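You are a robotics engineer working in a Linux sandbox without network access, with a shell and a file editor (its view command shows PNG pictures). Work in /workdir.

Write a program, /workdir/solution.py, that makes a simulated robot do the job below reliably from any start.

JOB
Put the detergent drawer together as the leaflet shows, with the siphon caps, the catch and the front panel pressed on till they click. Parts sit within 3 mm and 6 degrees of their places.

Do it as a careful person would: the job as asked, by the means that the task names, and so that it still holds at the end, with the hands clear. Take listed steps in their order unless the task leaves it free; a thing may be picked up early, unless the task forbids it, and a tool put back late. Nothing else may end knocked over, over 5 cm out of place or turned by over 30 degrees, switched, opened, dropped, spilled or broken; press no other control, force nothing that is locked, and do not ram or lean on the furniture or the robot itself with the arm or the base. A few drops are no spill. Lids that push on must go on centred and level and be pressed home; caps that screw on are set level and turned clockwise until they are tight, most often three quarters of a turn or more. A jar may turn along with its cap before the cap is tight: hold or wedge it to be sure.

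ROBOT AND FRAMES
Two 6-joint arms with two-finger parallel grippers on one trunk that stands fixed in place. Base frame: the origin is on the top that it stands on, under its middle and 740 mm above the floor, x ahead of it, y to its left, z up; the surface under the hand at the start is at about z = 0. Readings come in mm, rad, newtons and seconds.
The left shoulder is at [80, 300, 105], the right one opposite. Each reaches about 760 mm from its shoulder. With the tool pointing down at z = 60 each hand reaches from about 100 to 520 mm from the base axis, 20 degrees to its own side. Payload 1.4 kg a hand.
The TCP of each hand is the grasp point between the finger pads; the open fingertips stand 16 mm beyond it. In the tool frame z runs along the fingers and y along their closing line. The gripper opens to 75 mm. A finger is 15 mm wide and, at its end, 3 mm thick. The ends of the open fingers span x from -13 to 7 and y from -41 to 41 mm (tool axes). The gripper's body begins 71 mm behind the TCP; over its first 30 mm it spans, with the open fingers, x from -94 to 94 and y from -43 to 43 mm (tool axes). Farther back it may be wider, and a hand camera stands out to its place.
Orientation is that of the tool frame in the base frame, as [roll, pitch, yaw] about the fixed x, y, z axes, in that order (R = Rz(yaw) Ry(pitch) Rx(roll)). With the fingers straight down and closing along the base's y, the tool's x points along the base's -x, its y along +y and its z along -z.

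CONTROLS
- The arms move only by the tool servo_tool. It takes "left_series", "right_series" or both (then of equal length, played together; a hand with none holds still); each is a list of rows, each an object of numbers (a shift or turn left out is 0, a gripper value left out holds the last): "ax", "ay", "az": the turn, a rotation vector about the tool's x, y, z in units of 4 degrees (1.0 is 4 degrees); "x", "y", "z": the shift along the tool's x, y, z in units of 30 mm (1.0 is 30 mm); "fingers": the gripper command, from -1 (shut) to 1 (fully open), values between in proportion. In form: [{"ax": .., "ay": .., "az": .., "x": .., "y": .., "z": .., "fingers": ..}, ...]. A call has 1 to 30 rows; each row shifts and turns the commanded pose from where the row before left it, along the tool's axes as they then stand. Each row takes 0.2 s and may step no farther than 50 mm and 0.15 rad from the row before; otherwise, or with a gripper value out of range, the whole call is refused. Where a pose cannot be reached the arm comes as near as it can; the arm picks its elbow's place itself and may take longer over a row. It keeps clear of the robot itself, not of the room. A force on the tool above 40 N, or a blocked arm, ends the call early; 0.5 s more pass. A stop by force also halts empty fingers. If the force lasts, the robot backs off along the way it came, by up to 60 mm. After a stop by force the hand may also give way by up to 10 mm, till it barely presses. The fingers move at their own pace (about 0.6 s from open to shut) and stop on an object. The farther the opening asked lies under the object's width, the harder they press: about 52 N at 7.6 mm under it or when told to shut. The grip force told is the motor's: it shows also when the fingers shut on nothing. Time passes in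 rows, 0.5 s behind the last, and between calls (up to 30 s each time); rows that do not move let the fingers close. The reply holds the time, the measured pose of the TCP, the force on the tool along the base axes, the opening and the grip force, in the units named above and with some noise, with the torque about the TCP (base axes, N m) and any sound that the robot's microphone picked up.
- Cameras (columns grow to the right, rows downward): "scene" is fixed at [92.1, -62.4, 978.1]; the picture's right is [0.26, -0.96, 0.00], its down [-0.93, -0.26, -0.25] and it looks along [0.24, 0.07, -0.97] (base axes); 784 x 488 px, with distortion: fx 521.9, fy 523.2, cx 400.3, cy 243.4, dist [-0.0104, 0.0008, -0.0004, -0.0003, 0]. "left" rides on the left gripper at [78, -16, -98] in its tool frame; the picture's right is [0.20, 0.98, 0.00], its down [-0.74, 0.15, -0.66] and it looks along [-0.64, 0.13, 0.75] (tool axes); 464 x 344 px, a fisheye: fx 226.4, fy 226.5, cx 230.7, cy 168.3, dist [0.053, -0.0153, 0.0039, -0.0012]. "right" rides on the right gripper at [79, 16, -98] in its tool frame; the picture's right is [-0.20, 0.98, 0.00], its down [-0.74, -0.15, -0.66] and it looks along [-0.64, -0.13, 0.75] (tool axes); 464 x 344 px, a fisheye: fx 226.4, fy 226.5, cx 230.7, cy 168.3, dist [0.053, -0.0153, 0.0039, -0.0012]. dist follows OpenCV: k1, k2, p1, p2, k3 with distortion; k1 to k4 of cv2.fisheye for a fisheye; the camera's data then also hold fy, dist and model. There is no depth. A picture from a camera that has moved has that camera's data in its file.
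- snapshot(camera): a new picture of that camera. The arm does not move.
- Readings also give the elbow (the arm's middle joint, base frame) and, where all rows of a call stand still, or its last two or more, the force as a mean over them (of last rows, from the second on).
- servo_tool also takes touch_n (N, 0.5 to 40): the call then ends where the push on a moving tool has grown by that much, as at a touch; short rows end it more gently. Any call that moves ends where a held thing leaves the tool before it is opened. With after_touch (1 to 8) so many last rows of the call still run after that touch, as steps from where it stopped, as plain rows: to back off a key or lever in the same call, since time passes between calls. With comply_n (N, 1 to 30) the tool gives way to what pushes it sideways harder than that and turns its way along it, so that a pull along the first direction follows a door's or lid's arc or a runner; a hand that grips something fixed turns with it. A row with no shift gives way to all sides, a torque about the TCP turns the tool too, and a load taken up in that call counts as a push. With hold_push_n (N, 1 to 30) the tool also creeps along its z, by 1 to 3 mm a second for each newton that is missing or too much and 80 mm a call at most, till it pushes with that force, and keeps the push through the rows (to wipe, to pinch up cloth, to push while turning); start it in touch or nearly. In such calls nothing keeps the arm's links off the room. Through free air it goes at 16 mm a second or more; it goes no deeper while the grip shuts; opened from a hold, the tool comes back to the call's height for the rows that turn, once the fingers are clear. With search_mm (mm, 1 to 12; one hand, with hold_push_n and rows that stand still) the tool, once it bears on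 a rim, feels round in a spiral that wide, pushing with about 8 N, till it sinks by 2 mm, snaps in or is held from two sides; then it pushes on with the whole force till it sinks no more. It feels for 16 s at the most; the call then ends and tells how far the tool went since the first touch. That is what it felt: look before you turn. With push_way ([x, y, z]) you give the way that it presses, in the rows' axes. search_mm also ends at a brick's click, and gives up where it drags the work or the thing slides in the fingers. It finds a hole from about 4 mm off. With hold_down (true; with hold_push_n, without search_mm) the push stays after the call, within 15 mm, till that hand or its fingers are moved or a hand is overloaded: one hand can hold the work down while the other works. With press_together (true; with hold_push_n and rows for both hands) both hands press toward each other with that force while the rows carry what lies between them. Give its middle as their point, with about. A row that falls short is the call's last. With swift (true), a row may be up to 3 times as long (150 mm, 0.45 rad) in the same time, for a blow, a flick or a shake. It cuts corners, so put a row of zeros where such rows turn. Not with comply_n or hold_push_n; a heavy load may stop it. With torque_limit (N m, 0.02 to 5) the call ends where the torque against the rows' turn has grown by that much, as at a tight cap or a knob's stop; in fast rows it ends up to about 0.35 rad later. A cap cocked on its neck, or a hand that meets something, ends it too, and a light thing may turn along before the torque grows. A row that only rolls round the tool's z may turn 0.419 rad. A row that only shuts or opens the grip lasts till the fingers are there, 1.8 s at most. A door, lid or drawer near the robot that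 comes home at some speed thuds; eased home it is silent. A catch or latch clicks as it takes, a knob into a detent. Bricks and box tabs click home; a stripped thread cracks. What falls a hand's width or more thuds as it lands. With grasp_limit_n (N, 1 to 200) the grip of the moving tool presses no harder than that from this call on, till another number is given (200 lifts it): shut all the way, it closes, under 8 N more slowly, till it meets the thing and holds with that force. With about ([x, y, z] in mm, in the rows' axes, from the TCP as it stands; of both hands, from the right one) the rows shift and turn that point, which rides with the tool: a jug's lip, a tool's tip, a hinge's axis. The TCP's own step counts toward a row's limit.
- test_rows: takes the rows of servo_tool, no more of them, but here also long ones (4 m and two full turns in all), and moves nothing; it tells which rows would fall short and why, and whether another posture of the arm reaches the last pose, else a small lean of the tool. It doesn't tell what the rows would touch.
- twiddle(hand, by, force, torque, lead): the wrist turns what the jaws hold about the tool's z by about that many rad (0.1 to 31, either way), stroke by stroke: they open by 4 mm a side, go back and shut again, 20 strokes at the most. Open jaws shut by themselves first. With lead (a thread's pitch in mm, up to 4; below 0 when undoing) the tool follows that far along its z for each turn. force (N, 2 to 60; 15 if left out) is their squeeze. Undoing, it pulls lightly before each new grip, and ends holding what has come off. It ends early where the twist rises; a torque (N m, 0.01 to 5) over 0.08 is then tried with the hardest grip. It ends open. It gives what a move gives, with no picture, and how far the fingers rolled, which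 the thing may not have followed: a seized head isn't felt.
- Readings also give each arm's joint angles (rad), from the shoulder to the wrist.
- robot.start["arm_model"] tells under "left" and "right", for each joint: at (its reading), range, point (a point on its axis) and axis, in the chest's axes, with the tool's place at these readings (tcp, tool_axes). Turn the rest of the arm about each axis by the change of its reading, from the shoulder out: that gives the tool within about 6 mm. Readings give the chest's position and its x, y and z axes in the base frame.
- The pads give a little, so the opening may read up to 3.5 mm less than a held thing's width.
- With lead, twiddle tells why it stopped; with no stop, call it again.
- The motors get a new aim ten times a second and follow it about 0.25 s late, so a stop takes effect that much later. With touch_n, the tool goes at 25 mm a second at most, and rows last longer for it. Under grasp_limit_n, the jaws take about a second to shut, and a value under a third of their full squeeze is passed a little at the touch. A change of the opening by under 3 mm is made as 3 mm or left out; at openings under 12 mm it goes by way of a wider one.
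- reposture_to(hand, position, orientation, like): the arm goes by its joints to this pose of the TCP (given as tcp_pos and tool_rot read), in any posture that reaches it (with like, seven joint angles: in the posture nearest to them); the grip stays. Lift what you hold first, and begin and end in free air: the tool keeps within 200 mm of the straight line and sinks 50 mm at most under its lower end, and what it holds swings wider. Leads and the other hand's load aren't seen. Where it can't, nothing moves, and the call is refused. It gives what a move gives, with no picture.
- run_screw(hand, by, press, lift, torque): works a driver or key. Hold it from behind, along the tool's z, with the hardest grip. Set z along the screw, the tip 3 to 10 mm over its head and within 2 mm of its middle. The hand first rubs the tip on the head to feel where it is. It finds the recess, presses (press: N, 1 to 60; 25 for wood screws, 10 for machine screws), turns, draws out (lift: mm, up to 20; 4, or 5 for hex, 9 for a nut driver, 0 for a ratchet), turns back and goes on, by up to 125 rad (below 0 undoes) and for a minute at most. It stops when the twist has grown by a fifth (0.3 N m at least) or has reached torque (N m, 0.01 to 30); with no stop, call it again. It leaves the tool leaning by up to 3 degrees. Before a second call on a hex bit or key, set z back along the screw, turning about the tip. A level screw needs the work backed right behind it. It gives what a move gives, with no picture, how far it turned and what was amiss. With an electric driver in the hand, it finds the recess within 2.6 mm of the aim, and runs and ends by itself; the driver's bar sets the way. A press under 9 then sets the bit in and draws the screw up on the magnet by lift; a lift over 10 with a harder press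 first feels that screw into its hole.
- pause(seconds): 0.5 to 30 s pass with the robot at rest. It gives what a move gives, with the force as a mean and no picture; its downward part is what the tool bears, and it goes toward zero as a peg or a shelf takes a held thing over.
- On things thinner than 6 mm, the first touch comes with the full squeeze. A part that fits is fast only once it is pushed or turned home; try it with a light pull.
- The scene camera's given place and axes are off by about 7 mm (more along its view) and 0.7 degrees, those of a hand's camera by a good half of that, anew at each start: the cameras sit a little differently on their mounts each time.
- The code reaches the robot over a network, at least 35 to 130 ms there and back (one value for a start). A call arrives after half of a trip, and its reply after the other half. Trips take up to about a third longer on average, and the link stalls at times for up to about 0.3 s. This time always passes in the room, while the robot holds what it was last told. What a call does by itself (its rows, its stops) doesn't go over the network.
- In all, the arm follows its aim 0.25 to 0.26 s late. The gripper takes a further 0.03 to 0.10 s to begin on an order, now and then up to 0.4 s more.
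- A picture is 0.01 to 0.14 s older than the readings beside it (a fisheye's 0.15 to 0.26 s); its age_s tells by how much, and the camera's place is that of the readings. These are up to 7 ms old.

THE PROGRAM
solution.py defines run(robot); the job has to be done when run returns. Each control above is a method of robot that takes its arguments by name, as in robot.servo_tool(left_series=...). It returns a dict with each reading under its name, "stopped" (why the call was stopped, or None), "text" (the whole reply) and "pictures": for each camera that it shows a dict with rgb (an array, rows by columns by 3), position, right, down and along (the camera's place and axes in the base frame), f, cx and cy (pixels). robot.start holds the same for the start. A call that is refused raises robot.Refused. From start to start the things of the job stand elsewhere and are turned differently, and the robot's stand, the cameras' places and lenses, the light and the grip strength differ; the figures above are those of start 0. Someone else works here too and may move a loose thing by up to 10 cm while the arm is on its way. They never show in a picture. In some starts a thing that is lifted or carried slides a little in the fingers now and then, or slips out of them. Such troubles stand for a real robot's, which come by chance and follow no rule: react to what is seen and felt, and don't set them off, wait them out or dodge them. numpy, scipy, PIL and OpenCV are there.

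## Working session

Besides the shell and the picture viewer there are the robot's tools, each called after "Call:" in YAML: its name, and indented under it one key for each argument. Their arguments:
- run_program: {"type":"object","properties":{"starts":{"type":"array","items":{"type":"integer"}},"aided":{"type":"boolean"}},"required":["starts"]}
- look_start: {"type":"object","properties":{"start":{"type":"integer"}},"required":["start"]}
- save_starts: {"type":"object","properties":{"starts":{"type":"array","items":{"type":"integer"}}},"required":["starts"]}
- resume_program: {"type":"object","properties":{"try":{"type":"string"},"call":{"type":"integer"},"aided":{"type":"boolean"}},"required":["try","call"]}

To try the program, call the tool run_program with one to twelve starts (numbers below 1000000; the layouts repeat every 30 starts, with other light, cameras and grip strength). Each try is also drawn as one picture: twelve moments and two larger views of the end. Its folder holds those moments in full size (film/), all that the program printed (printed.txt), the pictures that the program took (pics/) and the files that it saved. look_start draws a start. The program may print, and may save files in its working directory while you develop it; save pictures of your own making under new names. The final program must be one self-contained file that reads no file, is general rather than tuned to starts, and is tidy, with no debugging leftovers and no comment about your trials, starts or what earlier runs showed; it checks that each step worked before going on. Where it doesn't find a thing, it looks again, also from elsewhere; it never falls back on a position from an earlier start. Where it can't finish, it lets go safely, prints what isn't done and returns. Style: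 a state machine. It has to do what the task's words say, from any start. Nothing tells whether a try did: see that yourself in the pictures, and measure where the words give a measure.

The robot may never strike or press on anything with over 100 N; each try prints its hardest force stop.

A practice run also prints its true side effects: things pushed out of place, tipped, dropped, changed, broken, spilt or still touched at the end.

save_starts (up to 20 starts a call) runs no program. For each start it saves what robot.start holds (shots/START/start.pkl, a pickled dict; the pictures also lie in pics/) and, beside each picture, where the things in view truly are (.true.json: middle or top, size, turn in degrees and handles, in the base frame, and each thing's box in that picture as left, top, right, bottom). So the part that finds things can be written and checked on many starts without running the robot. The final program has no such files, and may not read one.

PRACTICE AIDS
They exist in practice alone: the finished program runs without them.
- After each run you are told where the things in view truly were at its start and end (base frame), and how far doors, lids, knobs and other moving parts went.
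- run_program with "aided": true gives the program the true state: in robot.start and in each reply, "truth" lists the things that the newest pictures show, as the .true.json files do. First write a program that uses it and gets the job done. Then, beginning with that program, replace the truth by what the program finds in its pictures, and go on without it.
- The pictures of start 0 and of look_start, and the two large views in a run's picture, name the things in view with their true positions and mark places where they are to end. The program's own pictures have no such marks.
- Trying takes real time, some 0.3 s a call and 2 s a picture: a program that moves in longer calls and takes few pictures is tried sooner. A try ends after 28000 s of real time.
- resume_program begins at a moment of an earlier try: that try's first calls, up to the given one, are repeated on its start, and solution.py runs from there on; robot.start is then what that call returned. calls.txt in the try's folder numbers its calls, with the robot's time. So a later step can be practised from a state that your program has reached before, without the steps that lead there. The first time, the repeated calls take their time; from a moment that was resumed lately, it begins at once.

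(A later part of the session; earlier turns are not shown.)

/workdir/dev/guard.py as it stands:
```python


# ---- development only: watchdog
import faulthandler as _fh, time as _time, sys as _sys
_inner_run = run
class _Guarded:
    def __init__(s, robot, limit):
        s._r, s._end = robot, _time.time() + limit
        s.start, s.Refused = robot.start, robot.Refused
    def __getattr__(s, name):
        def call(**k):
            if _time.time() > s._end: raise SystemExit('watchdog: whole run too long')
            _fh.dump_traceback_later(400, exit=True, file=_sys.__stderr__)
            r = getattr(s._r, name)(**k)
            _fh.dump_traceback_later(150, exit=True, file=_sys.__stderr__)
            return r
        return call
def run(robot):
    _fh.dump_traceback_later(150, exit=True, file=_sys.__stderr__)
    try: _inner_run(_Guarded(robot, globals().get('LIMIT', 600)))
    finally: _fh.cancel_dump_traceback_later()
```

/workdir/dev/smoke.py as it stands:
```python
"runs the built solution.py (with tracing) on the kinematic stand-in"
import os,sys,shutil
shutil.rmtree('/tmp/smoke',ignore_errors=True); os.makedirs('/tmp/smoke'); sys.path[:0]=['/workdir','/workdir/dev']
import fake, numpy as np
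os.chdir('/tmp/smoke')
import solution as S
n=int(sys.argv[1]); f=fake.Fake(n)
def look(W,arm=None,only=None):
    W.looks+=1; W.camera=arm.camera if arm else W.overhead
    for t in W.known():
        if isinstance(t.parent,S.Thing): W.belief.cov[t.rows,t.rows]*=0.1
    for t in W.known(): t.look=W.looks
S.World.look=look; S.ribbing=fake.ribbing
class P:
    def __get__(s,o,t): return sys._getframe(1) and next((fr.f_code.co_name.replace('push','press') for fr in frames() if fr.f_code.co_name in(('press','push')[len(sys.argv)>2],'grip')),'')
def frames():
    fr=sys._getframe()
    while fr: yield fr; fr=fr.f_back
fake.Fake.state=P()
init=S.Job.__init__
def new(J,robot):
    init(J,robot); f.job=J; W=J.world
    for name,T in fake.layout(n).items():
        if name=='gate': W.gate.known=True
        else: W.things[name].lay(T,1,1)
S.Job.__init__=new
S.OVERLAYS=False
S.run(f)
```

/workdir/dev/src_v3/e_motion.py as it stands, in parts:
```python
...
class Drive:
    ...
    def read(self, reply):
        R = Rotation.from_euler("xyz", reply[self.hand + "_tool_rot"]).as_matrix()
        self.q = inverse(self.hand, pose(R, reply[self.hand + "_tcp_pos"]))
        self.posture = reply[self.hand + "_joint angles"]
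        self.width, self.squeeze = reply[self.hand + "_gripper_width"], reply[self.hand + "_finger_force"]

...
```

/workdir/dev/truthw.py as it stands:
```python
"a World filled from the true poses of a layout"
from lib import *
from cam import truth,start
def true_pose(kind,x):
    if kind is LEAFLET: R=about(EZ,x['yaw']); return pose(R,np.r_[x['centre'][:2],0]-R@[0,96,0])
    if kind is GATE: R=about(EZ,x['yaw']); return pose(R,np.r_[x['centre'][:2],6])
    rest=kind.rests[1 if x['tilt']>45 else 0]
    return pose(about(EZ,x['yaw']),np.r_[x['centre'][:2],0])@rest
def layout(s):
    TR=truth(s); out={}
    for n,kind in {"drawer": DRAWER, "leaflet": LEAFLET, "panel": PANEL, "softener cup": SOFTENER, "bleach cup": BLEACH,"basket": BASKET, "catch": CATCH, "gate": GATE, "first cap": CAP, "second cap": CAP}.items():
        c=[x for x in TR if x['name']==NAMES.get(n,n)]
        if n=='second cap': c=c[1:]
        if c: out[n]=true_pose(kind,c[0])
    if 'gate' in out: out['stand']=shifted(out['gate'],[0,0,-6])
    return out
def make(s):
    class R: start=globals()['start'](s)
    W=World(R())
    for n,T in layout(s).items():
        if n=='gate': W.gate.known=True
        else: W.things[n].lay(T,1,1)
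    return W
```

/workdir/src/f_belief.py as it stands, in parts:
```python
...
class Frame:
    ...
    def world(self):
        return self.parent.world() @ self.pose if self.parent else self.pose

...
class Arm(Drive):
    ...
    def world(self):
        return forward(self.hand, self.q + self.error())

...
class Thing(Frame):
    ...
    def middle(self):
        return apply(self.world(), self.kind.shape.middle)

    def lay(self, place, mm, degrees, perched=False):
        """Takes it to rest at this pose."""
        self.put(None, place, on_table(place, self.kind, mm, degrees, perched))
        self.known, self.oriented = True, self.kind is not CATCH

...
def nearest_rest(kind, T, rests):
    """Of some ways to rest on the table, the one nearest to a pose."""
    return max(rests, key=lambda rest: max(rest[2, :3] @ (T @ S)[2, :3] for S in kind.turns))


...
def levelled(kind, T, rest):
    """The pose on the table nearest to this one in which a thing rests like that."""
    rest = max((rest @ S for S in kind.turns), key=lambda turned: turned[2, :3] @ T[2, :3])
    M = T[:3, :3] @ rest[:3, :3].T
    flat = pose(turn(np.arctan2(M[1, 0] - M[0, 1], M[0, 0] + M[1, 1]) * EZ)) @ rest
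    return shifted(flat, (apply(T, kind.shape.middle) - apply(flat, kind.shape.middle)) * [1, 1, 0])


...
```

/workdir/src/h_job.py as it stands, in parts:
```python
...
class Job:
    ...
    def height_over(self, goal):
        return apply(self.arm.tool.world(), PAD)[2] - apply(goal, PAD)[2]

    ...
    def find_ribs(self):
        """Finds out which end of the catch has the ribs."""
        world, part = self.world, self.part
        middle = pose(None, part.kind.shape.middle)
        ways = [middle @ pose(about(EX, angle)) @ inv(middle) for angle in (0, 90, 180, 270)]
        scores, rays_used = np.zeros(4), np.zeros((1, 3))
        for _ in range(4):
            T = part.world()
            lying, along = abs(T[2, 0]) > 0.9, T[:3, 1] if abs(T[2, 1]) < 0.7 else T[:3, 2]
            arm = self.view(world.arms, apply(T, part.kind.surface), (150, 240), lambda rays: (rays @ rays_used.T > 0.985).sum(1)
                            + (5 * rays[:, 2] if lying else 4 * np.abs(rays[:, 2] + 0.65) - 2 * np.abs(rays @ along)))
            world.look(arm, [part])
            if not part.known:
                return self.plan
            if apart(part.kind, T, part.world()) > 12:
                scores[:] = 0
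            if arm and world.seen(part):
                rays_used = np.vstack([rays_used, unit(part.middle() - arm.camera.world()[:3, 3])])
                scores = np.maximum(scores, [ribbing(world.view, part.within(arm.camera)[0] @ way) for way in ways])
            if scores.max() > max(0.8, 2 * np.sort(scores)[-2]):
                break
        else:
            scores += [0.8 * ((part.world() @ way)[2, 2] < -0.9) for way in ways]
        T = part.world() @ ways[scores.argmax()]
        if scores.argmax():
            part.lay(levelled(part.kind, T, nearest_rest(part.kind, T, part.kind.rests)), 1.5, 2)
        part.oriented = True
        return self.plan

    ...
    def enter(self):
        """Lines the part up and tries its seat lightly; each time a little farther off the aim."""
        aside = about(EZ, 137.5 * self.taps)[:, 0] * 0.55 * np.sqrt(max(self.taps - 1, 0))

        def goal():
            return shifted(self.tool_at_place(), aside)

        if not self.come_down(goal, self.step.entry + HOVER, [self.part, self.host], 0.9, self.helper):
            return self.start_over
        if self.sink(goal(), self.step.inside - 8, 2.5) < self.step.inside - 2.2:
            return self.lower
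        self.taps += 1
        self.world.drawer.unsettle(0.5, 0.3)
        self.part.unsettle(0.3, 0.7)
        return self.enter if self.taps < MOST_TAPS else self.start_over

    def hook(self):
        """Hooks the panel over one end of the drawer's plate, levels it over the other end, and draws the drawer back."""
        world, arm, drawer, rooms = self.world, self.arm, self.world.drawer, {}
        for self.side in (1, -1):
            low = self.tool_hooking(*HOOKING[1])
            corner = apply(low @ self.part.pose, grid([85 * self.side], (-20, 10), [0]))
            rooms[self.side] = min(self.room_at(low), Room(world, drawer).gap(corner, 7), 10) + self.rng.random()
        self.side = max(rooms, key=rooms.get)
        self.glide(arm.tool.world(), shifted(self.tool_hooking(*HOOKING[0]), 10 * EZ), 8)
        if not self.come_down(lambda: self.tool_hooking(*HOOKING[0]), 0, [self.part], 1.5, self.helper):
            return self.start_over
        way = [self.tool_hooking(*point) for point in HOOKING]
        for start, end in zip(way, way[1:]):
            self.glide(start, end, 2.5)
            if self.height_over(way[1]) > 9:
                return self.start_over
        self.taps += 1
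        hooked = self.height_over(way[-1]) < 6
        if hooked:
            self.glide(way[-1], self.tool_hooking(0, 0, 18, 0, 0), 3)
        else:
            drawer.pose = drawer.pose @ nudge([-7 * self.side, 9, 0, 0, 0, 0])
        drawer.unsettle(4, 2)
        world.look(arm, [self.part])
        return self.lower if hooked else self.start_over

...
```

```bash
cd /workdir; python3 - <<'E'
p='src/h_job.py'; s=open(p).read()
s=s.replace('''        T = part.world() @ ways[scores.argmax()]
        if scores.argmax():
            part.lay(levelled(part.kind, T, nearest_rest(part.kind, T, part.kind.rests)), 1.5, 2)
''','''        T, perched = part.world() @ ways[scores.argmax()], part.middle()[2] > 20
        if scores.argmax():
            part.lay(T if perched else levelled(part.kind, T, nearest_rest(part.kind, T, part.kind.rests)), 1.5, 2, perched)
''')
s=s.replace('''        self.taps += 1
        hooked = self.height_over(way[-1]) < 6
''','''        hooked = self.height_over(way[-1]) < 6
''')
s=s.replace('''        world, arm, drawer, rooms = self.world, self.arm, self.world.drawer, {}
''','''        world, arm, drawer, rooms = self.world, self.arm, self.world.drawer, {}
        self.taps += 3
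''')
open(p,'w').write(s)
E
cat dev/fake.py; export OMP_NUM_THREADS=1 OPENBLAS_NUM_THREADS=1; cd dev; time (python3 fake.py 'range(0,15)' > /tmp/f0.txt 2>&1 & python3 fake.py 'range(15,30)' > /tmp/f1.txt 2>&1; wait); cat /tmp/f0.txt /tmp/f1.txt | cut -c1-250
```

```text
"kinematic stand-in with perfect sight, to test the logic on whole layouts"
from truthw import *
import re
class Fake:
    class Refused(Exception): pass
    def __init__(s,n):
        s.start=start(n); s.r=dict(s.start); s.rows=s.calls=s.pics=0
        s.T={h:pose(Rotation.from_euler('xyz',s.r[h+'_tool_rot']).as_matrix(),s.r[h+'_tcp_pos']) for h in HANDS}; s.q={h:inverse(h,s.T[h]) for h in HANDS}
    def put(s,h):
        T=forward(h,s.q[h]); s.r[h+'_tcp_pos']=T[:3,3].tolist(); s.r[h+'_tool_rot']=Rotation.from_matrix(T[:3,:3]).as_euler('xyz').tolist()
    def servo_tool(s,**k):
        s.r=dict(s.r,stopped=None,text='heard: snap' if s.state=='press' else ''); s.calls+=1
        for h in HANDS:
            for r in k.get(h+'_series',[]):
                v=np.array([r.get(a,0) for a in('x','y','z','ax','ay','az')])*np.r_[[30]*3,[4*DEG]*3]; assert np.linalg.norm(v[:3])<50 and np.linalg.norm(v[3:])<.15
                s.T[h]=s.T[h]@nudge(v); s.rows+=1; a=inverse(h,s.T[h]); assert leeway(a)>-.01,a
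                s.q[h]=np.clip(s.q[h],a+SAG-PLAY,a+SAG+PLAY)
                if 'fingers' in r:
                    w=(r['fingers']+1)*37.6; J=s.job
                    s.r[h+'_gripper_width']=max(w,J.take.width-1) if s.state=='grip' and J.arm.hand==h else w
            s.put(h)
        return s.r
def look(W,arm=None,only=None):
    W.looks+=1; W.robot.pics+=1; W.camera=arm.camera if arm else W.overhead
    for t in W.known():
        if isinstance(t.parent,Thing): W.belief.cov[t.rows,t.rows]*=0.1
    for t in W.known(): t.look=W.looks
World.look=look
import builtins
def ribbing(view,T):
    ribbing.n=getattr(ribbing,'n',-1)+1; return 2.0*(ribbing.n%4==0)
Job.find_ribs.__globals__['ribbing']=ribbing
def simulate(n,verbose=False):
    f=Fake(n); J=Job(f); f.job=J; W=J.world; L=layout(n)
    if 'leaflet' not in L: L['leaflet']=pose(about(EZ,-90),[560,-300,0])
    for name,T in L.items():
        if name=='gate': W.gate.known=True
        else: W.things[name].lay(T,1,1)
    state=J.survey; out=[]; t=time.time()
    for i in range(400):
        if not state: break
        f.state=state.__name__
        if verbose: print(f.state,J.part and J.part.name,f.rows)
        if f.state in('inspect','search','recover','give_up','put_away','start_over','lose','lower_here','push') and J.part: out.append(f.state+':'+J.part.name)
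        try: state=state()
        except Halted as e: out.append('HALT %s %s %s'%(f.state,J.part and J.part.name,e)); break
        if f.state=='reach' and state.__name__=='plan': out.append('noway:'+J.part.name)
        if f.state in('grip','straddle') and state.__name__ in('plan','back_off'): out.append('nogrip:'+J.part.name)
        if f.state=='watch' and not J.helper: out.append('nohelper:'+J.part.name)
    print(n,'rows',f.rows,'calls',f.calls,'pics',f.pics,'sim %.0f'%(f.rows*.2+f.calls*.6),'cpu %.0f'%(time.time()-t),*out,flush=True)
if __name__=='__main__':
    for n in eval(sys.argv[1]): simulate(n,len(sys.argv)>2)
0 rows 1886 calls 194 pics 113 sim 494 cpu 20
1 rows 2166 calls 226 pics 127 sim 569 cpu 21
2 rows 2409 calls 240 pics 136 sim 626 cpu 23
3 rows 2080 calls 215 pics 120 sim 545 cpu 18
4 rows 2301 calls 232 pics 129 sim 599 cpu 17
5 rows 1720 calls 179 pics 106 sim 451 cpu 10
6 rows 1785 calls 179 pics 106 sim 464 cpu 14
7 rows 2132 calls 213 pics 122 sim 554 cpu 19
8 rows 1922 calls 184 pics 106 sim 495 cpu 19
9 rows 1752 calls 180 pics 106 sim 458 cpu 14
10 rows 1889 calls 193 pics 115 sim 494 cpu 23
11 rows 1789 calls 181 pics 106 sim 466 cpu 13
12 rows 2253 calls 223 pics 129 sim 584 cpu 19
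13 rows 2374 calls 238 pics 136 sim 618 cpu 23 noway:basket
14 rows 1934 calls 196 pics 115 sim 504 cpu 14
15 rows 2159 calls 211 pics 122 sim 558 cpu 25
16 rows 2228 calls 226 pics 129 sim 581 cpu 19
17 rows 1739 calls 168 pics 99 sim 449 cpu 11
18 rows 1803 calls 183 pics 106 sim 470 cpu 10
19 rows 1834 calls 184 pics 106 sim 477 cpu 15
20 rows 1805 calls 182 pics 106 sim 470 cpu 11
21 rows 2066 calls 209 pics 121 sim 539 cpu 17
22 rows 2001 calls 198 pics 115 sim 519 cpu 15
23 rows 1642 calls 167 pics 99 sim 429 cpu 13
24 rows 1785 calls 181 pics 106 sim 466 cpu 15
25 rows 1799 calls 182 pics 107 sim 469 cpu 13
26 rows 2276 calls 227 pics 127 sim 591 cpu 33
27 rows 2195 calls 224 pics 129 sim 573 cpu 20
28 rows 1915 calls 197 pics 113 sim 501 cpu 14
29 rows 1937 calls 186 pics 106 sim 499 cpu 9
real	4m29.705s
user	7m49.139s
sys	0m12.918s
```

```bash
cd /workdir; ls; wc -l src/*.py; cat dev/build.sh; ls runs | tail -30
```

```text
__pycache__
dev
pics
runs
shots
solution.py
src
start0
view
   160 src/a_geom.py
   156 src/b_arm.py
    85 src/c_parts.py
   281 src/d_vision.py
   135 src/e_motion.py
   480 src/f_belief.py
   299 src/g_plan.py
   584 src/h_job.py
  2180 total
#!/bin/bash
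# build.sh [extra python lines]: development build
cd /workdir; cat src/*.py > solution.py; echo -e "\n$1\n" >> solution.py; cat dev/trace.py dev/guard.py >> solution.py; python3 -m py_compile solution.py
016_start106
016_start107
016_start108
016_start109
016_start110
016_start111
017_start120
017_start121
017_start122
017_start123
017_start124
017_start125
017_start126
017_start127
017_start128
017_start129
017_start130
017_start131
018_start132
018_start133
018_start134
018_start135
018_start136
018_start137
018_start138
018_start139
018_start140
018_start141
018_start142
018_start143
```

```bash
cd /workdir; cat src/a_geom.py src/b_arm.py
```

```text
import functools
import itertools
import re

import cv2
import numpy as np
from scipy.spatial import ConvexHull, cKDTree
from scipy.spatial.transform import Rotation

# ---------------------------------------------------------------- geometry

EX, EY, EZ = np.eye(3)
DEG = np.pi / 180


def unit(v):
    v = np.asarray(v, float)
    return v / (np.linalg.norm(v, axis=-1, keepdims=True) + 1e-12)


def grid(*values):
    return list(itertools.product(*values))


def turn(vector):
    """Rotation matrix of a rotation vector."""
    return cv2.Rodrigues(np.asarray(vector, float))[0]


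def turn_of(matrix):
    """Rotation vector of a rotation matrix."""
    return Rotation.from_matrix(matrix).as_rotvec()


def pose(R=None, p=(0, 0, 0)):
    T = np.eye(4)
    if R is not None:
        T[:3, :3] = R
    T[:3, 3] = p
    return T


def inv(T):
    return pose(T[:3, :3].T, -T[:3, :3].T @ T[:3, 3])


def apply(T, points):
    return np.asarray(points) @ T[:3, :3].T + T[:3, 3]


def apply_each(poses, points):
    return points @ poses[..., :3, :3].swapaxes(-1, -2) + poses[..., None, :3, 3]


def nudge(v):
    """Pose of a six-vector: shift in mm, then turn in rad."""
    return pose(turn(v[3:]), v[:3])


def offset(T):
    """Six-vector of a pose."""
    return np.r_[T[:3, 3], turn_of(T[:3, :3])]


def shifted(T, shift):
    return pose(None, shift) @ T


def skew(v):
    return np.array([[0, -v[2], v[1]], [v[2], 0, -v[0]], [-v[1], v[0], 0]])


def adjoint(T):
    """Carries six-vectors from a pose's own axes to the frame that it is given in."""
    R = T[:3, :3]
    return np.block([[R, skew(T[:3, 3]) @ R], [np.zeros((3, 3)), R]])


def spread(mm, degrees):
    """Covariance of a six-vector."""
    return np.diag(np.r_[np.ones(3) * mm, np.ones(3) * degrees * DEG] ** 2)


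def about(axis, degrees):
    return turn(np.asarray(axis) * degrees * DEG)


class Solid:
    """Convex hull of points, with its face planes and its edges, which may be rounded off by a radius."""

    def __init__(self, points, rounding=0.0):
        points, self.rounding = np.asarray(points, float), rounding
        hull = ConvexHull(points)
        self.corners = points[hull.vertices]
        self.planes = np.unique(hull.equations.round(5), axis=0)
        self.edges = []
        for i, neighbours in enumerate(hull.neighbors):
            for k, j in enumerate(neighbours):
                first, second = hull.equations[i, :3], hull.equations[j, :3]
                if i < j and first @ second < 0.9999:
                    a, b = points[np.delete(hull.simplices[i], k)]
                    self.edges.append((a, b, first, second))

    def distance(self, points):
        """Signed distance to the surface; a little too small off the corners."""
        return (points @ self.planes[:, :3].T + self.planes[:, 3]).max(-1)

    def hides(self, eye, points, margin=0.0):
        """Whether the solid, grown by the margin, lies between the eye and each point."""
        height = (self.planes[:, :3] @ eye + self.planes[:, 3] - margin)[:, None]
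        rate = self.planes[:, :3] @ (points - eye).T + 1e-9
        t = -height / rate
        enter = np.where(rate < 0, t, 0).max(0)
        leave = np.where(rate >= 0, t, 1).min(0)
        return np.maximum(enter, 0) < np.minimum(leave, 1)


def box(x0, x1, y0, y1, z0, z1, rounding=0.0):
    return Solid(grid((x0, x1), (y0, y1), (z0, z1)), rounding)


def drum(z0, r0, z1, r1, x=0.0):
    angles = np.arange(24) * np.pi / 12
    return Solid([(x + r * np.cos(a), r * np.sin(a), z) for z, r in ((z0, r0), (z1, r1)) for a in angles])


class Shape:
    """Union of solids, with sample points along its creases and rounded sides."""

    def __init__(self, solids, step=2.5):
        self.solids = solids
        self.corners = np.vstack([s.corners for s in solids])
        self.hull = Solid(self.corners)
        self.low, self.high = self.corners.min(0), self.corners.max(0)
        self.middle = (self.low + self.high) / 2
        self.radius = np.linalg.norm(self.high - self.low) / 2
        self.levers = np.sqrt(self.radius ** 2 - (self.high - self.middle) ** 2)
        rows, rounding = [], []
        for solid in solids:
            for a, b, first, second in solid.edges:
                count = max(1, round(np.linalg.norm(b - a) / step))
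                rows += [(a + (b - a) * (i + 0.5) / count, (b - a) / count, first, second) for i in range(count)]
                rounding += [solid.rounding] * count
        point, along, first, second = np.array(rows).transpose(1, 0, 2)
        sharp = (first * second).sum(1) < 0.8
        apart, outward = unit(first - second), unit(first + second)
        bare = np.all([self.distance(point + 0.1 * v) > 0.002 for v in (outward, apart, -apart)], axis=0)
        self.point, self.along, self.first, self.second, self.sharp, self.rounding = (
            a[bare] for a in (point, along, first, second, sharp, np.array(rounding)))

    def distance(self, points):
        return np.min([s.distance(points) for s in self.solids], axis=0)

    def hides(self, eye, points, margin=0.0):
        hidden = self.hull.hides(eye, points, margin)
        if hidden.any():
            hidden[hidden] = np.any([s.hides(eye, points[hidden], margin) for s in self.solids], axis=0)
        return hidden


# ---------------------------------------------------------------- the arms

HANDS = ("left", "right")
SIDE = {"left": 1, "right": -1}
LOWEST = np.array([-2.58, -1.536, 0.42, -1.536, 0.035, -2.059])
HIGHEST = np.array([3.02, 2.059, 3.054, 1.536, 3.107, 2.059])
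SHOULDER, UPPER_ARM, WRIST = 20.0, 264.0, 74.0
FOREARM = np.array([-60.0, 0, 245])
TOOL = np.array([44.5, 0, 165.7])
PAD = np.array([-2.0, 0, 8])
BALL = 42.0
OPEN = 75
PARKED = np.array([0, -0.35, 1.25, 1.25, 1.57, 0])


def foot(hand):
    return np.array([60.0, 300 * SIDE[hand], 105])


def rolls(axis, angles):
    """Rotation matrices about one coordinate axis."""
    i, j = (axis + 1) % 3, (axis + 2) % 3
    R = np.zeros(np.shape(angles) + (3, 3))
    R[..., axis, axis] = 1
    R[..., i, i] = R[..., j, j] = np.cos(angles)
    R[..., j, i] = np.sin(angles)
    R[..., i, j] = -R[..., j, i]
    return R


def chain(hand, q):
    """Tool poses for joint angles, with the places of shoulder, elbow, forearm's end and wrist."""
    s = SIDE[hand]
    R = rolls(2, -s * q[..., 0])
    places = [foot(hand) + R[..., 0] * SHOULDER]
    for j, link in ((1, UPPER_ARM * EZ), (2, FOREARM), (3, WRIST * EZ)):
        R = R @ rolls(1, q[..., j])
        places.append(places[-1] + R @ link)
    T = np.zeros(q.shape[:-1] + (4, 4))
    T[..., :3, :3] = R @ rolls(0, -s * (q[..., 4] - np.pi / 2)) @ rolls(2, -s * q[..., 5])
    T[..., :3, 3] = places[-1] + T[..., :3, :3] @ TOOL
    T[..., 3, 3] = 1
    return T, places


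def forward(hand, q):
    return chain(hand, q)[0]


def inverse(hand, T):
    """Joint angles for tool poses; out of range where a pose is too far."""
    s = SIDE[hand]
    wrist = T[..., :3, 3] - T[..., :3, :3] @ TOOL - foot(hand)
    bearing = np.arctan2(wrist[..., 1], wrist[..., 0])
    M = rolls(2, -bearing) @ T[..., :3, :3]
    pitch = np.arctan2(M[..., 0, 2], M[..., 2, 2]) % (2 * np.pi)
    out = np.hypot(wrist[..., 0], wrist[..., 1]) - SHOULDER - WRIST * np.sin(pitch)
    up = wrist[..., 2] - WRIST * np.cos(pitch)
    lower = np.linalg.norm(FOREARM)
    cosine = (out ** 2 + up ** 2 - UPPER_ARM ** 2 - lower ** 2) / (2 * UPPER_ARM * lower)
    bend = np.arccos(np.clip(cosine, -1, 1))
    shoulder = np.arctan2(out, up) - np.arctan2(lower * np.sin(bend), UPPER_ARM + lower * np.cos(bend))
    elbow = np.where(cosine < 1, bend + np.arctan2(-FOREARM[0], FOREARM[2]), -1)
    return np.stack([-s * bearing, shoulder, elbow, pitch - shoulder - elbow,
                     np.pi / 2 + s * np.arcsin(np.clip(M[..., 1, 2], -1, 1)),
                     -s * np.arctan2(M[..., 1, 0], M[..., 1, 1])], -1)


def leeway(q):
    """How far the joints are from their stops."""
    return np.minimum(q - LOWEST, HIGHEST - q).min(-1)


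def jacobian(hand, q):
    """Motion of the tool, in its own axes, for each joint."""
    back = inv(forward(hand, q))
    return np.array([offset(back @ T) for T in forward(hand, q + 1e-5 * np.eye(6))]).T / 1e-5


def drawn_mount(hand):
    """The hand camera in the tool frame, as built."""
    s = SIDE[hand]
    left, _, right = np.linalg.svd([[0.203 * s, -0.7386, -0.643], [0.9792, 0.153 * s, 0.1334 * s], [0, -0.6566, 0.7542]])
    return pose(left @ right, [78.6, -16.3 * s, -98.1])


# Corners of one finger: x, distance from its gripping face, z.
FINGER_END = np.array([(6.5, 0, 16), (-5.4, 0, 16), (6.5, 2.4, 16), (-5.4, 2.4, 16), (-19, 0, 0), (-19, 2.4, 0),
                       (6.5, 0, -11.4), (6.5, 7.2, -11.4), (-26.9, 0, -11.4), (-26.9, 3.9, -11.4)])
FINGER_MIDDLE = np.vstack([FINGER_END[-4:], [(-48, 0, -42), (-48, 8, -42), (6.5, 19, -40), (6.5, 0, -40)]])
FINGER_ROOT = np.array([(-48, 0, -42), (-48, 8, -42), (6.5, 19, -40), (6.5, 0, -40), (-94, 0, -54), (-94, 8, -54),
                        (6.5, 0, -71), (6.5, 23, -71), (-94, 0, -71), (-94, 16, -71)])


def finger_solids(corners, width):
    return [Solid((corners + EY * width / 2) * [1, side, 1]) for side in (-1, 1)]


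@functools.lru_cache(None)
def gripper(width):
    body = [box(-88, 7, -45, 45, -96, -69), drum(-166, 30, -96, 30, -TOOL[0])]
    return Shape([s for part in (FINGER_END, FINGER_MIDDLE, FINGER_ROOT) for s in finger_solids(part, width)] + body, 50)


@functools.lru_cache(None)
def finger_ends(width):
    return Shape(finger_solids(FINGER_END, width) + finger_solids(FINGER_MIDDLE, width), 2)


def along_edges(solids, step):
    return np.vstack([np.linspace(a, b, int(np.linalg.norm(b - a) / step) + 2) for s in solids for a, b, _, _ in s.edges])


def thinned(points, step):
    return points[np.unique((points / step).round(), axis=0, return_index=True)[1]]


@functools.lru_cache(None)
def tip_points(width):
    """Points on the fingers' ends, which may come close to things."""
    points = thinned(along_edges(finger_solids(FINGER_END, width) + finger_solids(FINGER_MIDDLE, width), 3), 2.5)
    return points[(points[:, 2] > -24) & (np.abs(points[:, 2] + 11.4) > 1)]


@functools.lru_cache(None)
def body_points(hand, width):
    """Points on the rest of the gripper and on its camera."""
    fingers = thinned(along_edges(finger_solids(FINGER_MIDDLE, width) + finger_solids(FINGER_ROOT, width), 12), 10)
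    plate = grid((-88, -64, -40, -16, 7), (-45, -22, 0, 22, 45), (-96, -71))
    camera = drawn_mount(hand)[:3, 3] + grid((-14, 2, 18), (-16, 0, 16), (-20, 14))
    stalk = np.linspace((0, 0, -105), drawn_mount(hand)[:3, 3] - 7 * EZ, 6)
    return np.vstack([fingers[fingers[:, 2] < -28], plate, camera, stalk])


def arm_balls(hand, q):
    """Middles of balls, BALL in radius, that cover the arm from its shoulder to the gripper's body."""
    T, (shoulder, elbow, forearm, wrist) = chain(hand, q)
    links = [(shoulder, elbow, 5), (elbow, forearm, 5), (forearm, wrist, 2), (wrist, wrist + 55 * T[..., :3, 2], 2)]
    motor = wrist + 60 * np.cross(rolls(2, -SIDE[hand] * q[..., 0])[..., 1], unit(forearm - wrist))
    return np.stack([a + (b - a) * (i + 1) / n for a, b, n in links for i in range(n)] + [motor], -2)


def from_line(points, a, b):
    """For each set of points, its least distance from the line between two others."""
    a, along = a[..., None, :], (b - a)[..., None, :]
    share = np.clip(((points - a) * along).sum(-1) / (along * along).sum(-1), 0, 1)
    return np.linalg.norm(points - a - share[..., None] * along, axis=-1).min(-1)


def own_gap(hand, q):
    """Above zero where the hand keeps the distance that the robot demands from its own upper arm and its post."""
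    T, (shoulder, elbow, _, _) = chain(hand, q)
    body = apply_each(T, body_points(hand, OPEN))
    return np.minimum(from_line(body, foot(hand) * [1, 1, 0], foot(hand)) - 64, from_line(body, shoulder, elbow) - 49)
```

```bash
cd /workdir; dev/build.sh "LIMIT=5400\nOVERLAYS=True"; cd dev; timeout 500 python3 smoke.py 0 | tail -15
```

```text
[42 0s]   NO ROUTE right
[192 0s] finish second cap cpu 20
[194 0s] plans/taps panel:3/3 catch:1/0 gate:1/0 basket:1/0 bleach:1/0 softener:1/0 first:1/0 second:2/0
```

```bash
cd /workdir; cat src/c_parts.py src/d_vision.py
```

```text
# ---------------------------------------------------------------- the parts

# Hue in degrees and strength of each colour; white things have none.
PINK, YELLOW, GREEN, BLUE, ORANGE, BROWN = (-16, 0.27), (48.5, 0.68), (137, 0.33), (-146, 0.6), (26.5, 0.82), (33.5, 0.38)
RIM = 46.0
FLOOR = 4.0
RIB_PITCH = 6.0
UPRIGHT = np.eye(3)
HALF_TURN = (0, 180)
ANY_TURN = tuple(range(0, 360, 15))


def drawer_shape():
    walls = [(-72, 72, -120, -116.6), (-65, 65, -116.6, -100.5), (-65, -62.5, -100.5, 120), (62.5, 65, -100.5, 120),
             (-62.5, 62.5, 117.5, 120), (3.5, 10.5, -100.5, 117.5), (10.5, 62.5, -22.5, -4.3), (10.5, 62.5, 57.7, 65.9),
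             (-62.5, 3.5, -52.5, -49.4), (-62.5, -55.5, -100.5, -52.5), (-3.5, 3.5, -100.5, -52.5)]
    socket = [(23.1, 25.6, 73.8, 110.5), (47.3, 49.9, 73.8, 110.5), (25.6, 47.3, 73.8, 76.4), (25.6, 47.3, 108, 110.5)]
    guides = [(x, x + 5, y, y + 2.55) for x in (-62.5, -1.5) for y in (-0.3, 7.9, 59.9, 68.2)]
    return Shape([box(*w, 0, RIM) for w in walls + socket + guides] + [box(-62.5, 62.5, -100.5, 117.5, 0, FLOOR)])


def panel_shape():
    hooks = [box(s * x0, s * x1, y0, 9.4, 0, 45.6) for s in (-1, 1) for x0, x1, y0 in ((72.8, 77.7, 0), (66.4, 72.8, 5.2))]
    return Shape([box(-85, 85, -19.6, 0, 0, 72, 2.5), box(-59.6, 59.6, 0, 4.8, 46.3, 51.4)] + hooks)


def cup_shape(half, stem):
    x, y = 22.25, half - 2.75
    walls = [(-25, -x, -half, half), (x, 25, -half, half), (-x, x, -half, -y), (-x, x, y, half)]
    solids = [box(*w, 0, 55.8) for w in walls] + [box(-x, x, -y, y, 0, 2.5)]
    return Shape(solids + ([drum(2.5, 4.05, 44.4, 4.05), drum(44.4, 4.05, 46, 2.6)] if stem else []))


def leaflet_shape():
    return Shape([Solid([(x, y, z) for x in (-210, 210) for y, z in ((0, 0), (141, 265), (142, 264), (1, 0))])], 8)


class Kind:
    """A sort of thing. Its frame has its origin under its middle as it stands upright.

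    rests: how it may be laid out on the table; falls: how else it may come to lie;
    turns: turns about its z that leave it the same;
    pinches: places to grip it, as closing axis, width, points for the pads' middles, and a handicap;
    enough: how much of it a picture has to show.
    """

    def __init__(self, shape, colour, rests=(UPRIGHT,), falls=(), turns=(0,), pinches=(), enough=0.8):
        self.shape, self.colour, self.pinches, self.enough = shape, colour, pinches, enough
        self.lumps = [thinned(along_edges([s], 30), 4) for s in (shape.solids if colour == BLUE else [shape.hull])]
        self.turns = [pose(about(EZ, a)) for a in turns]
        self.rests = [pose(R, np.r_[-(R @ shape.middle)[:2], -(shape.corners @ R[2]).min()]) for R in rests + falls]
        self.usual = len(rests)
        self.surface = thinned(along_edges([shape.hull], 12), 8)


def cup_kind(half, colour, stem):
    heights = [59, 57, 55, 48, 36]
    pinches = [(0, 50, grid([0], [0, 12 - half, half - 12], heights), 0)]
    pinches += [(1, 2 * half, grid([0, -13, 13], [0], heights), 0)] * (half <= 30)
    pinches += [(0, 3, grid([-23.6, 23.6], [0], [56, 50]), 1.5), (1, 3, grid([0], [1.4 - half, half - 1.4], [56, 50]), 1)] * stem
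    return Kind(cup_shape(half, stem), colour, (UPRIGHT,), (about(EX, 90), about(EY, 90), about(EX, 180)), HALF_TURN, pinches)


DRAWER = Kind(drawer_shape(), None)
LEAFLET = Kind(leaflet_shape(), None, enough=0.3)
STAND = Kind(Shape([box(-40, 40, 2.5, 25, 0, 21), box(-40, 40, -25, -2.5, 0, 21), box(-40, 40, -2.5, 2.5, 0, 6)]), BROWN, turns=HALF_TURN, enough=0.55)
PANEL = Kind(panel_shape(), None, (UPRIGHT, about(EX, 90)), (), (0,),
             [(1, 19.6, grid([0, -20, 20, -40, 40], [-9.8], [65, 67]), 0),
              (0, 11.3, grid([-72, 72], [9.5, 10.5, 11.5, 12.5, 13.5], [28, 38]), 0)])
CATCH = Kind(Shape([box(-10, 10, -15, 15, 0, 27.7, 1.6)], 1.5), ORANGE, (UPRIGHT, about(EY, 90)),
             (about(EX, 90), about(EX, 180)), HALF_TURN,
             [(0, 20, grid([0], [0, -5, 5], [31, 29, 27, 22, 14, 5]), 0),
              (1, 30, grid([0, -4, 4, -8, 8], [0], [31, 29, 27, 24, 20, 14, 5, 0]), 0)])
GATE = Kind(Shape([box(-32, 32, -1.8, 1.8, 0, 49.6, 1), box(-17.7, 17.7, -5.6, 5.6, 47.5, 61.8, 1.5)], 2), BLUE,
            (about(EX, 85.3),), (), HALF_TURN, [(1, 12, grid([0], [0], [58, 60, 62]), 0), (0, 36, grid([0], [0, -4, -8, 4, 8], [58, 61]), 0)])
BASKET = cup_kind(23, GREEN, False)
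BLEACH = cup_kind(30, YELLOW, True)
SOFTENER = cup_kind(38, PINK, True)
CAP = Kind(Shape([drum(0, 11.3, 13.5, 8.9), drum(13.5, 8.9, 48.8, 8.9), drum(48.8, 14.95, 52, 14.95), drum(52, 7.7, 67, 7.7)], 2),
           BLUE, (UPRIGHT, about(EX, 85.8)), (), ANY_TURN, [(0, 16, grid([0], [0, -3, 3], [62, 64, 66]), 0), (0, 18, grid([0], [0, -3, 3], [26, 36]), 0)])

# Where the gate stands in its stand.
SLOT = pose(None, (0, 0, 6))


# ---------------------------------------------------------------- pictures

DARK = "dark"
BLOOM = 0.26  # pixels by which a lit face seems to overhang its edge


def blur(image, sigma):
    return cv2.GaussianBlur(image, (0, 0), sigma)


def sample(image, uv, how=cv2.INTER_LINEAR):
    """Values of an image at pixel places; zero outside."""
    flat = uv.astype(np.float32).reshape(uv.shape[0], -1, 2)
    if flat.size == 0:
        return np.zeros(uv.shape[:-1] + image.shape[2:])
    return cv2.remap(image, flat, None, how).reshape(uv.shape[:-1] + image.shape[2:])


class View:
    """A picture with its lens, split into brightness and colour."""

    def __init__(self, picture):
        self.rgb = picture["rgb"]
        self.focal = np.array([picture["f"], picture["fy"]])
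        self.centre = np.array([picture["cx"], picture["cy"]])
        self.dist = picture["dist"]
        self.fisheye = picture["model"] == "fisheye"
        left, _, right = np.linalg.svd(np.array([picture["right"], picture["down"], picture["along"]]).T)
        self.told = pose(left @ right, picture["position"])
        image = blur(self.rgb.astype(np.float32), 0.6)
        self.light = image.mean(-1)
        shares = image / np.maximum(self.light, 1)[..., None]
        plain = (self.light > 60) & (self.light < 220) & (np.ptp(shares, axis=-1) < 0.4)
        self.level = np.median(self.light[plain])
        red, green, blue = (image / np.median(shares[plain], axis=0)).transpose(2, 0, 1)
        self.chroma = blur(np.dstack([red - (green + blue) / 2, (green - blue) * 0.866]), 0.5)
        self.strength = np.linalg.norm(self.chroma, axis=-1) / (self.light + 12)
        self.hue = np.arctan2(self.chroma[..., 1], self.chroma[..., 0]) / DEG
        self.usable = np.zeros(self.light.shape, np.uint8)
        self.usable[3:-3, 3:-3] = 1
        if self.fisheye:
            rows, columns = np.indices(self.light.shape)
            self.usable[np.hypot(columns - self.centre[0], rows - self.centre[1]) > 261] = 0
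        self.slopes = {}

    def lens(self, slant):
        """Distance from the picture's middle, in focal lengths, of rays at these angles."""
        d = self.dist
        if self.fisheye:
            t = np.minimum(slant * slant, 2.2)
            return slant * (1 + t * (d[0] + t * (d[1] + t * (d[2] + t * d[3]))))
        radius = np.tan(np.minimum(slant, 1.2))
        t = np.minimum(radius * radius, 2)
        return radius * (1 + t * (d[0] + t * d[1]))

    def project(self, points):
        across = np.hypot(points[..., 0], points[..., 1]) + 1e-9
        scale = self.lens(np.arctan2(across, points[..., 2])) / across
        return points[..., :2] * scale[..., None] * self.focal + self.centre

    def rays(self, uv):
        flat = (uv - self.centre) / self.focal
        radius = np.linalg.norm(flat, axis=-1, keepdims=True) + 1e-9
        slants = np.linspace(0, 1.2, 400)
        slant = np.interp(radius, self.lens(slants), slants)
        return np.concatenate([flat / radius * np.sin(slant), np.cos(slant)], axis=-1)

    def shows(self, uv):
        return sample(self.usable, uv[:, None], cv2.INTER_NEAREST)[:, 0] > 0

    def share(self, colour):
        """For each pixel, from 0 to 1, how surely it has this colour."""
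        if colour is None:
            cream = blur((self.chroma.sum(-1) * 0.7 / (self.light + 12)).astype(np.float32), 1) / 0.08
            white = cream + np.log((self.light + 10) / self.level)
            plain = cv2.erode((self.strength < 0.24).astype(np.uint8), np.ones((3, 3), np.uint8))
            white -= np.percentile(white[self.usable > 0], 35)
            return (np.clip(white * 4 - 0.6, 0, 1) * plain).astype(np.float32)
        hue, strength = colour
        off = np.abs((self.hue - hue + 180) % 360 - 180)
        width = 11 if 15 < hue < 60 else 24
        return (np.clip(self.strength / strength * 3.5 - 1.2, 0, 1) * np.clip((width - off) / 4, 0, 1)).astype(np.float32)

    def signals(self, colour):
        """Two images to find edges in: brightness, and what sets this colour off from the rest."""
        if colour in (None, DARK):
            return np.dstack([self.light, -self.light])
        way = np.array([np.cos(colour[0] * DEG), np.sin(colour[0] * DEG)], np.float32)
        return np.dstack([self.light, self.chroma @ way / colour[1] * 0.6]).astype(np.float32)

    def slope(self, colour, sigma):
        """Gradients of both signals after blurring, against the brightness around."""
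        if (colour, sigma) not in self.slopes:
            image = blur(self.signals(colour), sigma)
            gradient = np.stack([cv2.Sobel(image, -1, 1, 0), cv2.Sobel(image, -1, 0, 1)], -1) * sigma / 8
            self.slopes[colour, sigma] = (gradient / (image[..., :1, None] + 20)).reshape(*self.light.shape, 4)
        return self.slopes[colour, sigma]


class Outline:
    """The edges of a shape that a camera sees, each with the side that should be the brighter one.

    Light comes from the way that is up; where that is zero, in the shade, either side may be the brighter one.
    """

    def __init__(self, view, shape, colour, T, up, screens=()):
        self.view, self.colour = view, colour
        eye = inv(T)[:3, 3]
        ray = unit(eye - shape.point)
        facing_first, facing_second = (shape.first * ray).sum(1) > 0, (shape.second * ray).sum(1) > 0
        crease = facing_first & facing_second
        i = np.flatnonzero((facing_first != facing_second) | (crease & shape.sharp))
        i = i[~shape.hides(eye, shape.point[i] + 0.3 * unit(shape.first[i] + shape.second[i]) + 0.3 * ray[i])]
        self.whole = len(i)
        i = i[view.shows(view.project(apply(T, shape.point[i])))]
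        for screen, place, margin in screens:
            local = inv(place)
            i = i[~screen.hides(local[:3, 3], apply(local @ T, shape.point[i]), margin)]
        point, first, second, crease = shape.point[i], shape.first[i], shape.second[i], crease[i]
        grazing = unit(np.cross(shape.along[i], ray[i]))
        outward = np.where(crease[:, None], unit(first + second), grazing * np.sign((grazing * (first + second)).sum(1))[:, None])
        point = point + shape.rounding[i, None] * (outward - first - second)
        soft = crease & (shape.rounding[i] > 1)
        uv = view.project(apply(T, point))
        along = view.project(apply(T, point + shape.along[i])) - uv
        lit_first = np.where(crease, first @ up > second @ up, facing_first[i])[:, None]
        lit, other = np.where(lit_first, first, second), np.where(lit_first, second, first)
        inward = unit(lit * (lit * other).sum(1)[:, None] - other)
        normal = unit(along)[:, ::-1] * [-1, 1]
        normal *= np.sign(((view.project(apply(T, point + 0.5 * inward)) - uv) * normal).sum(1))[:, None]
        beside = apply(inv(T), view.rays(uv - 1.5 * normal) * 3000)
        rim = ~crease & ~shape.hides(eye, beside)
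        top = (lit @ up > 0.7) & ~(crease & (other @ up > 0.7))
        length = np.linalg.norm(along, axis=1)
        keep = length > 0.25 * np.linalg.norm(shape.along[i], axis=1) * view.focal[0] / np.linalg.norm(eye - point, axis=1)
        keep &= rim | (colour != DARK)
        self.channel = (rim & (colour is not None)).astype(int)[keep]
        self.signed = (top | (rim & (colour is not None)))[keep]
        self.point, self.uv, self.normal, self.rim = point[keep], uv[keep], normal[keep], rim[keep]
        self.weight = np.minimum(length[keep] / 3, 1) * np.where(self.signed, 1, 0.4) * np.where(soft[keep], 0.25, 1)
        self.telling = self.signed | (not up.any())
        self.length = length[keep][self.telling].sum()

    def steps(self, reach):
        """Places and clearness of the steps in the picture across each edge."""
        across = np.arange(-reach - 1, reach + 1.01, 0.5)
        along = self.normal[:, ::-1] * [-1, 1]
        places = (self.uv[:, None, None] + across[:, None, None] * self.normal[:, None, None]
                  + np.array([-1.2, 0, 1.2])[:, None] * along[:, None, None])
        profile = sample(self.view.signals(self.colour), places).mean(2)
        profile = profile[np.arange(len(profile)), :, self.channel] * 120 / self.view.level
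        rise = profile[:, 2:] - profile[:, :-2]
        rise = np.where(self.signed[:, None], rise, np.abs(rise))
        before, here, after = rise[:, :-2], rise[:, 1:-1], rise[:, 2:]
        peak = (here >= before) & (here > after) & (here > 2)
        place = across[2:-2] + 0.25 * (before - after) / np.minimum(before - 2 * here + after, -1e-6)
        return np.where(peak, place, 99) + BLOOM * (self.signed & (self.channel == 0))[:, None], np.minimum(here / 10, 1) * peak

    def slopes(self, T):
        """Pixel places of the edges, and how they move across themselves as the shape is nudged."""
        points = apply(T, self.point)
        uv = self.view.project(points)
        shift = np.stack([((self.view.project(points + 0.1 * T[:3, k]) - uv) * self.normal).sum(1) * 10
                          for k in range(3)], 1)
        return uv, np.c_[shift, np.cross(self.point, shift)]


def search(outline, T, cov, pixels):
    """Random search for the pose whose edges lie best on the picture's, within the covariance."""
    rng = np.random.default_rng(0)
    i = np.flatnonzero(outline.telling)
    i = i[::max(1, len(i) // 150)]
    point = outline.point[i]
    way = np.zeros((len(i), 2, 2))
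    way[np.arange(len(i)), outline.channel[i]] = outline.normal[i]
    root = np.linalg.cholesky(cov + 1e-12 * np.eye(6))
    tries = rng.normal(size=(int(np.clip(pixels ** 2 * 12, 200, 3000)), 6)) * 1.2
    tries[0], scale = 0, 1.0
    while True:
        sigma = 3.0 if scale * pixels > 6 else 2.0 if scale * pixels > 2.5 else 1.2
        moves = tries @ root.T
        moved = point @ Rotation.from_rotvec(moves[:, 3:]).as_matrix().transpose(0, 2, 1) + moves[:, None, :3]
        slope = sample(outline.view.slope(outline.colour, sigma), outline.view.project(apply(T, moved)))
        steps = np.tanh((slope * way.reshape(-1, 4)).sum(-1) / 0.06)
        score = np.where(outline.signed[i], steps, np.abs(steps)).mean(1) - 0.002 * (tries ** 2).sum(1)
        best = tries[np.argsort(-score)[:24]]
        scale *= 0.6
        if scale * pixels < 0.6:
            return T @ nudge(root @ best[0])
        jolts = rng.normal(size=(240, 6)) * scale * rng.uniform(0.2, 1, (240, 1))
        tries = np.vstack([best, best[rng.integers(len(best), size=240)] + jolts])


class Sighting:
    """A shape's pose in a camera's frame, fitted to the picture from a guess with a covariance."""

    def __init__(self, view, shape, colour, guess, cov, up, screens=()):
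        self.pose, self.score, self.length, self.seen = guess, 0.0, 0.0, 0.0
        outline = Outline(view, shape, colour, guess, up, screens)
        if outline.length < 15:
            return
        slopes = outline.slopes(guess)[1]
        pixels = np.sqrt(((slopes @ cov) * slopes).sum(1).mean())
        T = search(outline, guess, cov, pixels) if pixels > 1.2 else guess
        prior = np.linalg.inv(cov + spread(0.01, 0.01))
        for reach in (3.5, 2.5, 2.0):
            outline = Outline(view, shape, colour, T, up, screens)
            if outline.length < 15:
                return
            places, clear = outline.steps(reach)
            rows = np.arange(len(places))
            for sigma in reach * np.array([0.6, 0.4, 0.3, 0.3]):
                uv, slopes = outline.slopes(T)
                gaps = places - ((uv - outline.uv) * outline.normal).sum(1)[:, None]
                likeness = clear * np.exp(-0.5 * (gaps / sigma) ** 2)
                pick = likeness.argmax(1)
                gap, match = gaps[rows, pick], likeness[rows, pick]
                weighted = slopes.T * match * outline.weight / sigma ** 2
                self.information = weighted @ slopes
                move = np.linalg.solve(self.information + prior, weighted @ gap - prior @ offset(inv(guess) @ T))
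                self.pull = weighted @ gap - self.information @ move
                T = T @ nudge(move)
        self.pose, self.outline, self.gap, self.match, self.slopes = T, outline, gap, match, slopes
        self.length, self.seen = outline.length, len(outline.point) / outline.whole
        self.score = np.average(match[outline.telling], weights=outline.weight[outline.telling])


def silhouette(view, kind, T):
    """The pixels that a thing covers, as a mask and the place of the mask's corner."""
    outlines = [view.project(apply(T, points)) for points in kind.lumps]
    corner = np.floor(np.vstack(outlines).min(0)).astype(int) - 8
    size = np.ceil(np.vstack(outlines).max(0)).astype(int) + 8 - corner
    mask = np.zeros(size[::-1], np.uint8)
    for outline in outlines:
        cv2.fillConvexPoly(mask, cv2.convexHull(((outline - corner) * 16).astype(np.int32)), 1, shift=4)
    return mask, corner


def window(image, corner, shape):
    """Part of an image; zero outside."""
    shift = np.float32([[1, 0, -corner[0]], [0, 1, -corner[1]]])
    return cv2.warpAffine(image, shift, (int(shape[1]), int(shape[0])), flags=cv2.INTER_NEAREST)


def contrast(view, kind, T, share, free, reach):
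    """How much better a thing's silhouette has its colour than the ring round it, at the best shift in pixels."""
    mask, corner = silhouette(view, kind, T)
    ring = cv2.dilate(mask, np.ones((9, 9), np.uint8)) - cv2.dilate(mask, np.ones((3, 3), np.uint8))
    shape = np.add(mask.shape, 2 * reach)
    share, free = window(share, corner - reach, shape), window(free, corner - reach, shape)
    means = []
    for part in (mask.astype(np.float32), ring.astype(np.float32)):
        count = cv2.matchTemplate(free, part, cv2.TM_CCORR)
        means.append((cv2.matchTemplate(share * free, part, cv2.TM_CCORR) / (count + 5), count / (part.sum() + 1)))
    (inside, shown), (outside, _) = means
    score = (inside - outside) * np.minimum(shown / kind.enough, 1)
    best = np.unravel_index(score.argmax(), score.shape)
    return score[best], np.array(best[::-1]) - reach


def ribbing(view, T):
    """How clearly the catch's ribs show if it has this pose, as lines on its top or as teeth on its outline.

    Above 1 is clear; zero if they can't be told from there.
    """
    ray = unit(inv(T)[:3, 3] - [0, 0, 27])
    if abs(ray[0]) > 0.85:
        lines, channel, clear = grid([9 * np.sign(ray[0])], np.linspace(25.5, 30, 10)), 1, 0.015
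    elif ray[2] > 0.4:
        lines, channel, clear = grid(np.linspace(-7, 7, 20), [27.6]), 0, 0.01
    else:
        return 0
    y = np.linspace(-12, 12, 49)
    values = sample(view.signals(ORANGE), view.project(apply(T, [[(x, along, z) for along in y] for x, z in lines])))
    taper = np.cos(y / 13 * np.pi / 2)
    trends = np.linalg.qr(taper[:, None] * np.vander(y, 4))[0]
    beat = taper * np.exp(2j * np.pi * y / RIB_PITCH)
    beat = taper * (beat - trends @ (trends.T @ beat)) * 2 / (taper @ taper)
    return abs(values[..., channel].mean(0) @ beat) / (values[..., 0].mean() + 1) / clear
```

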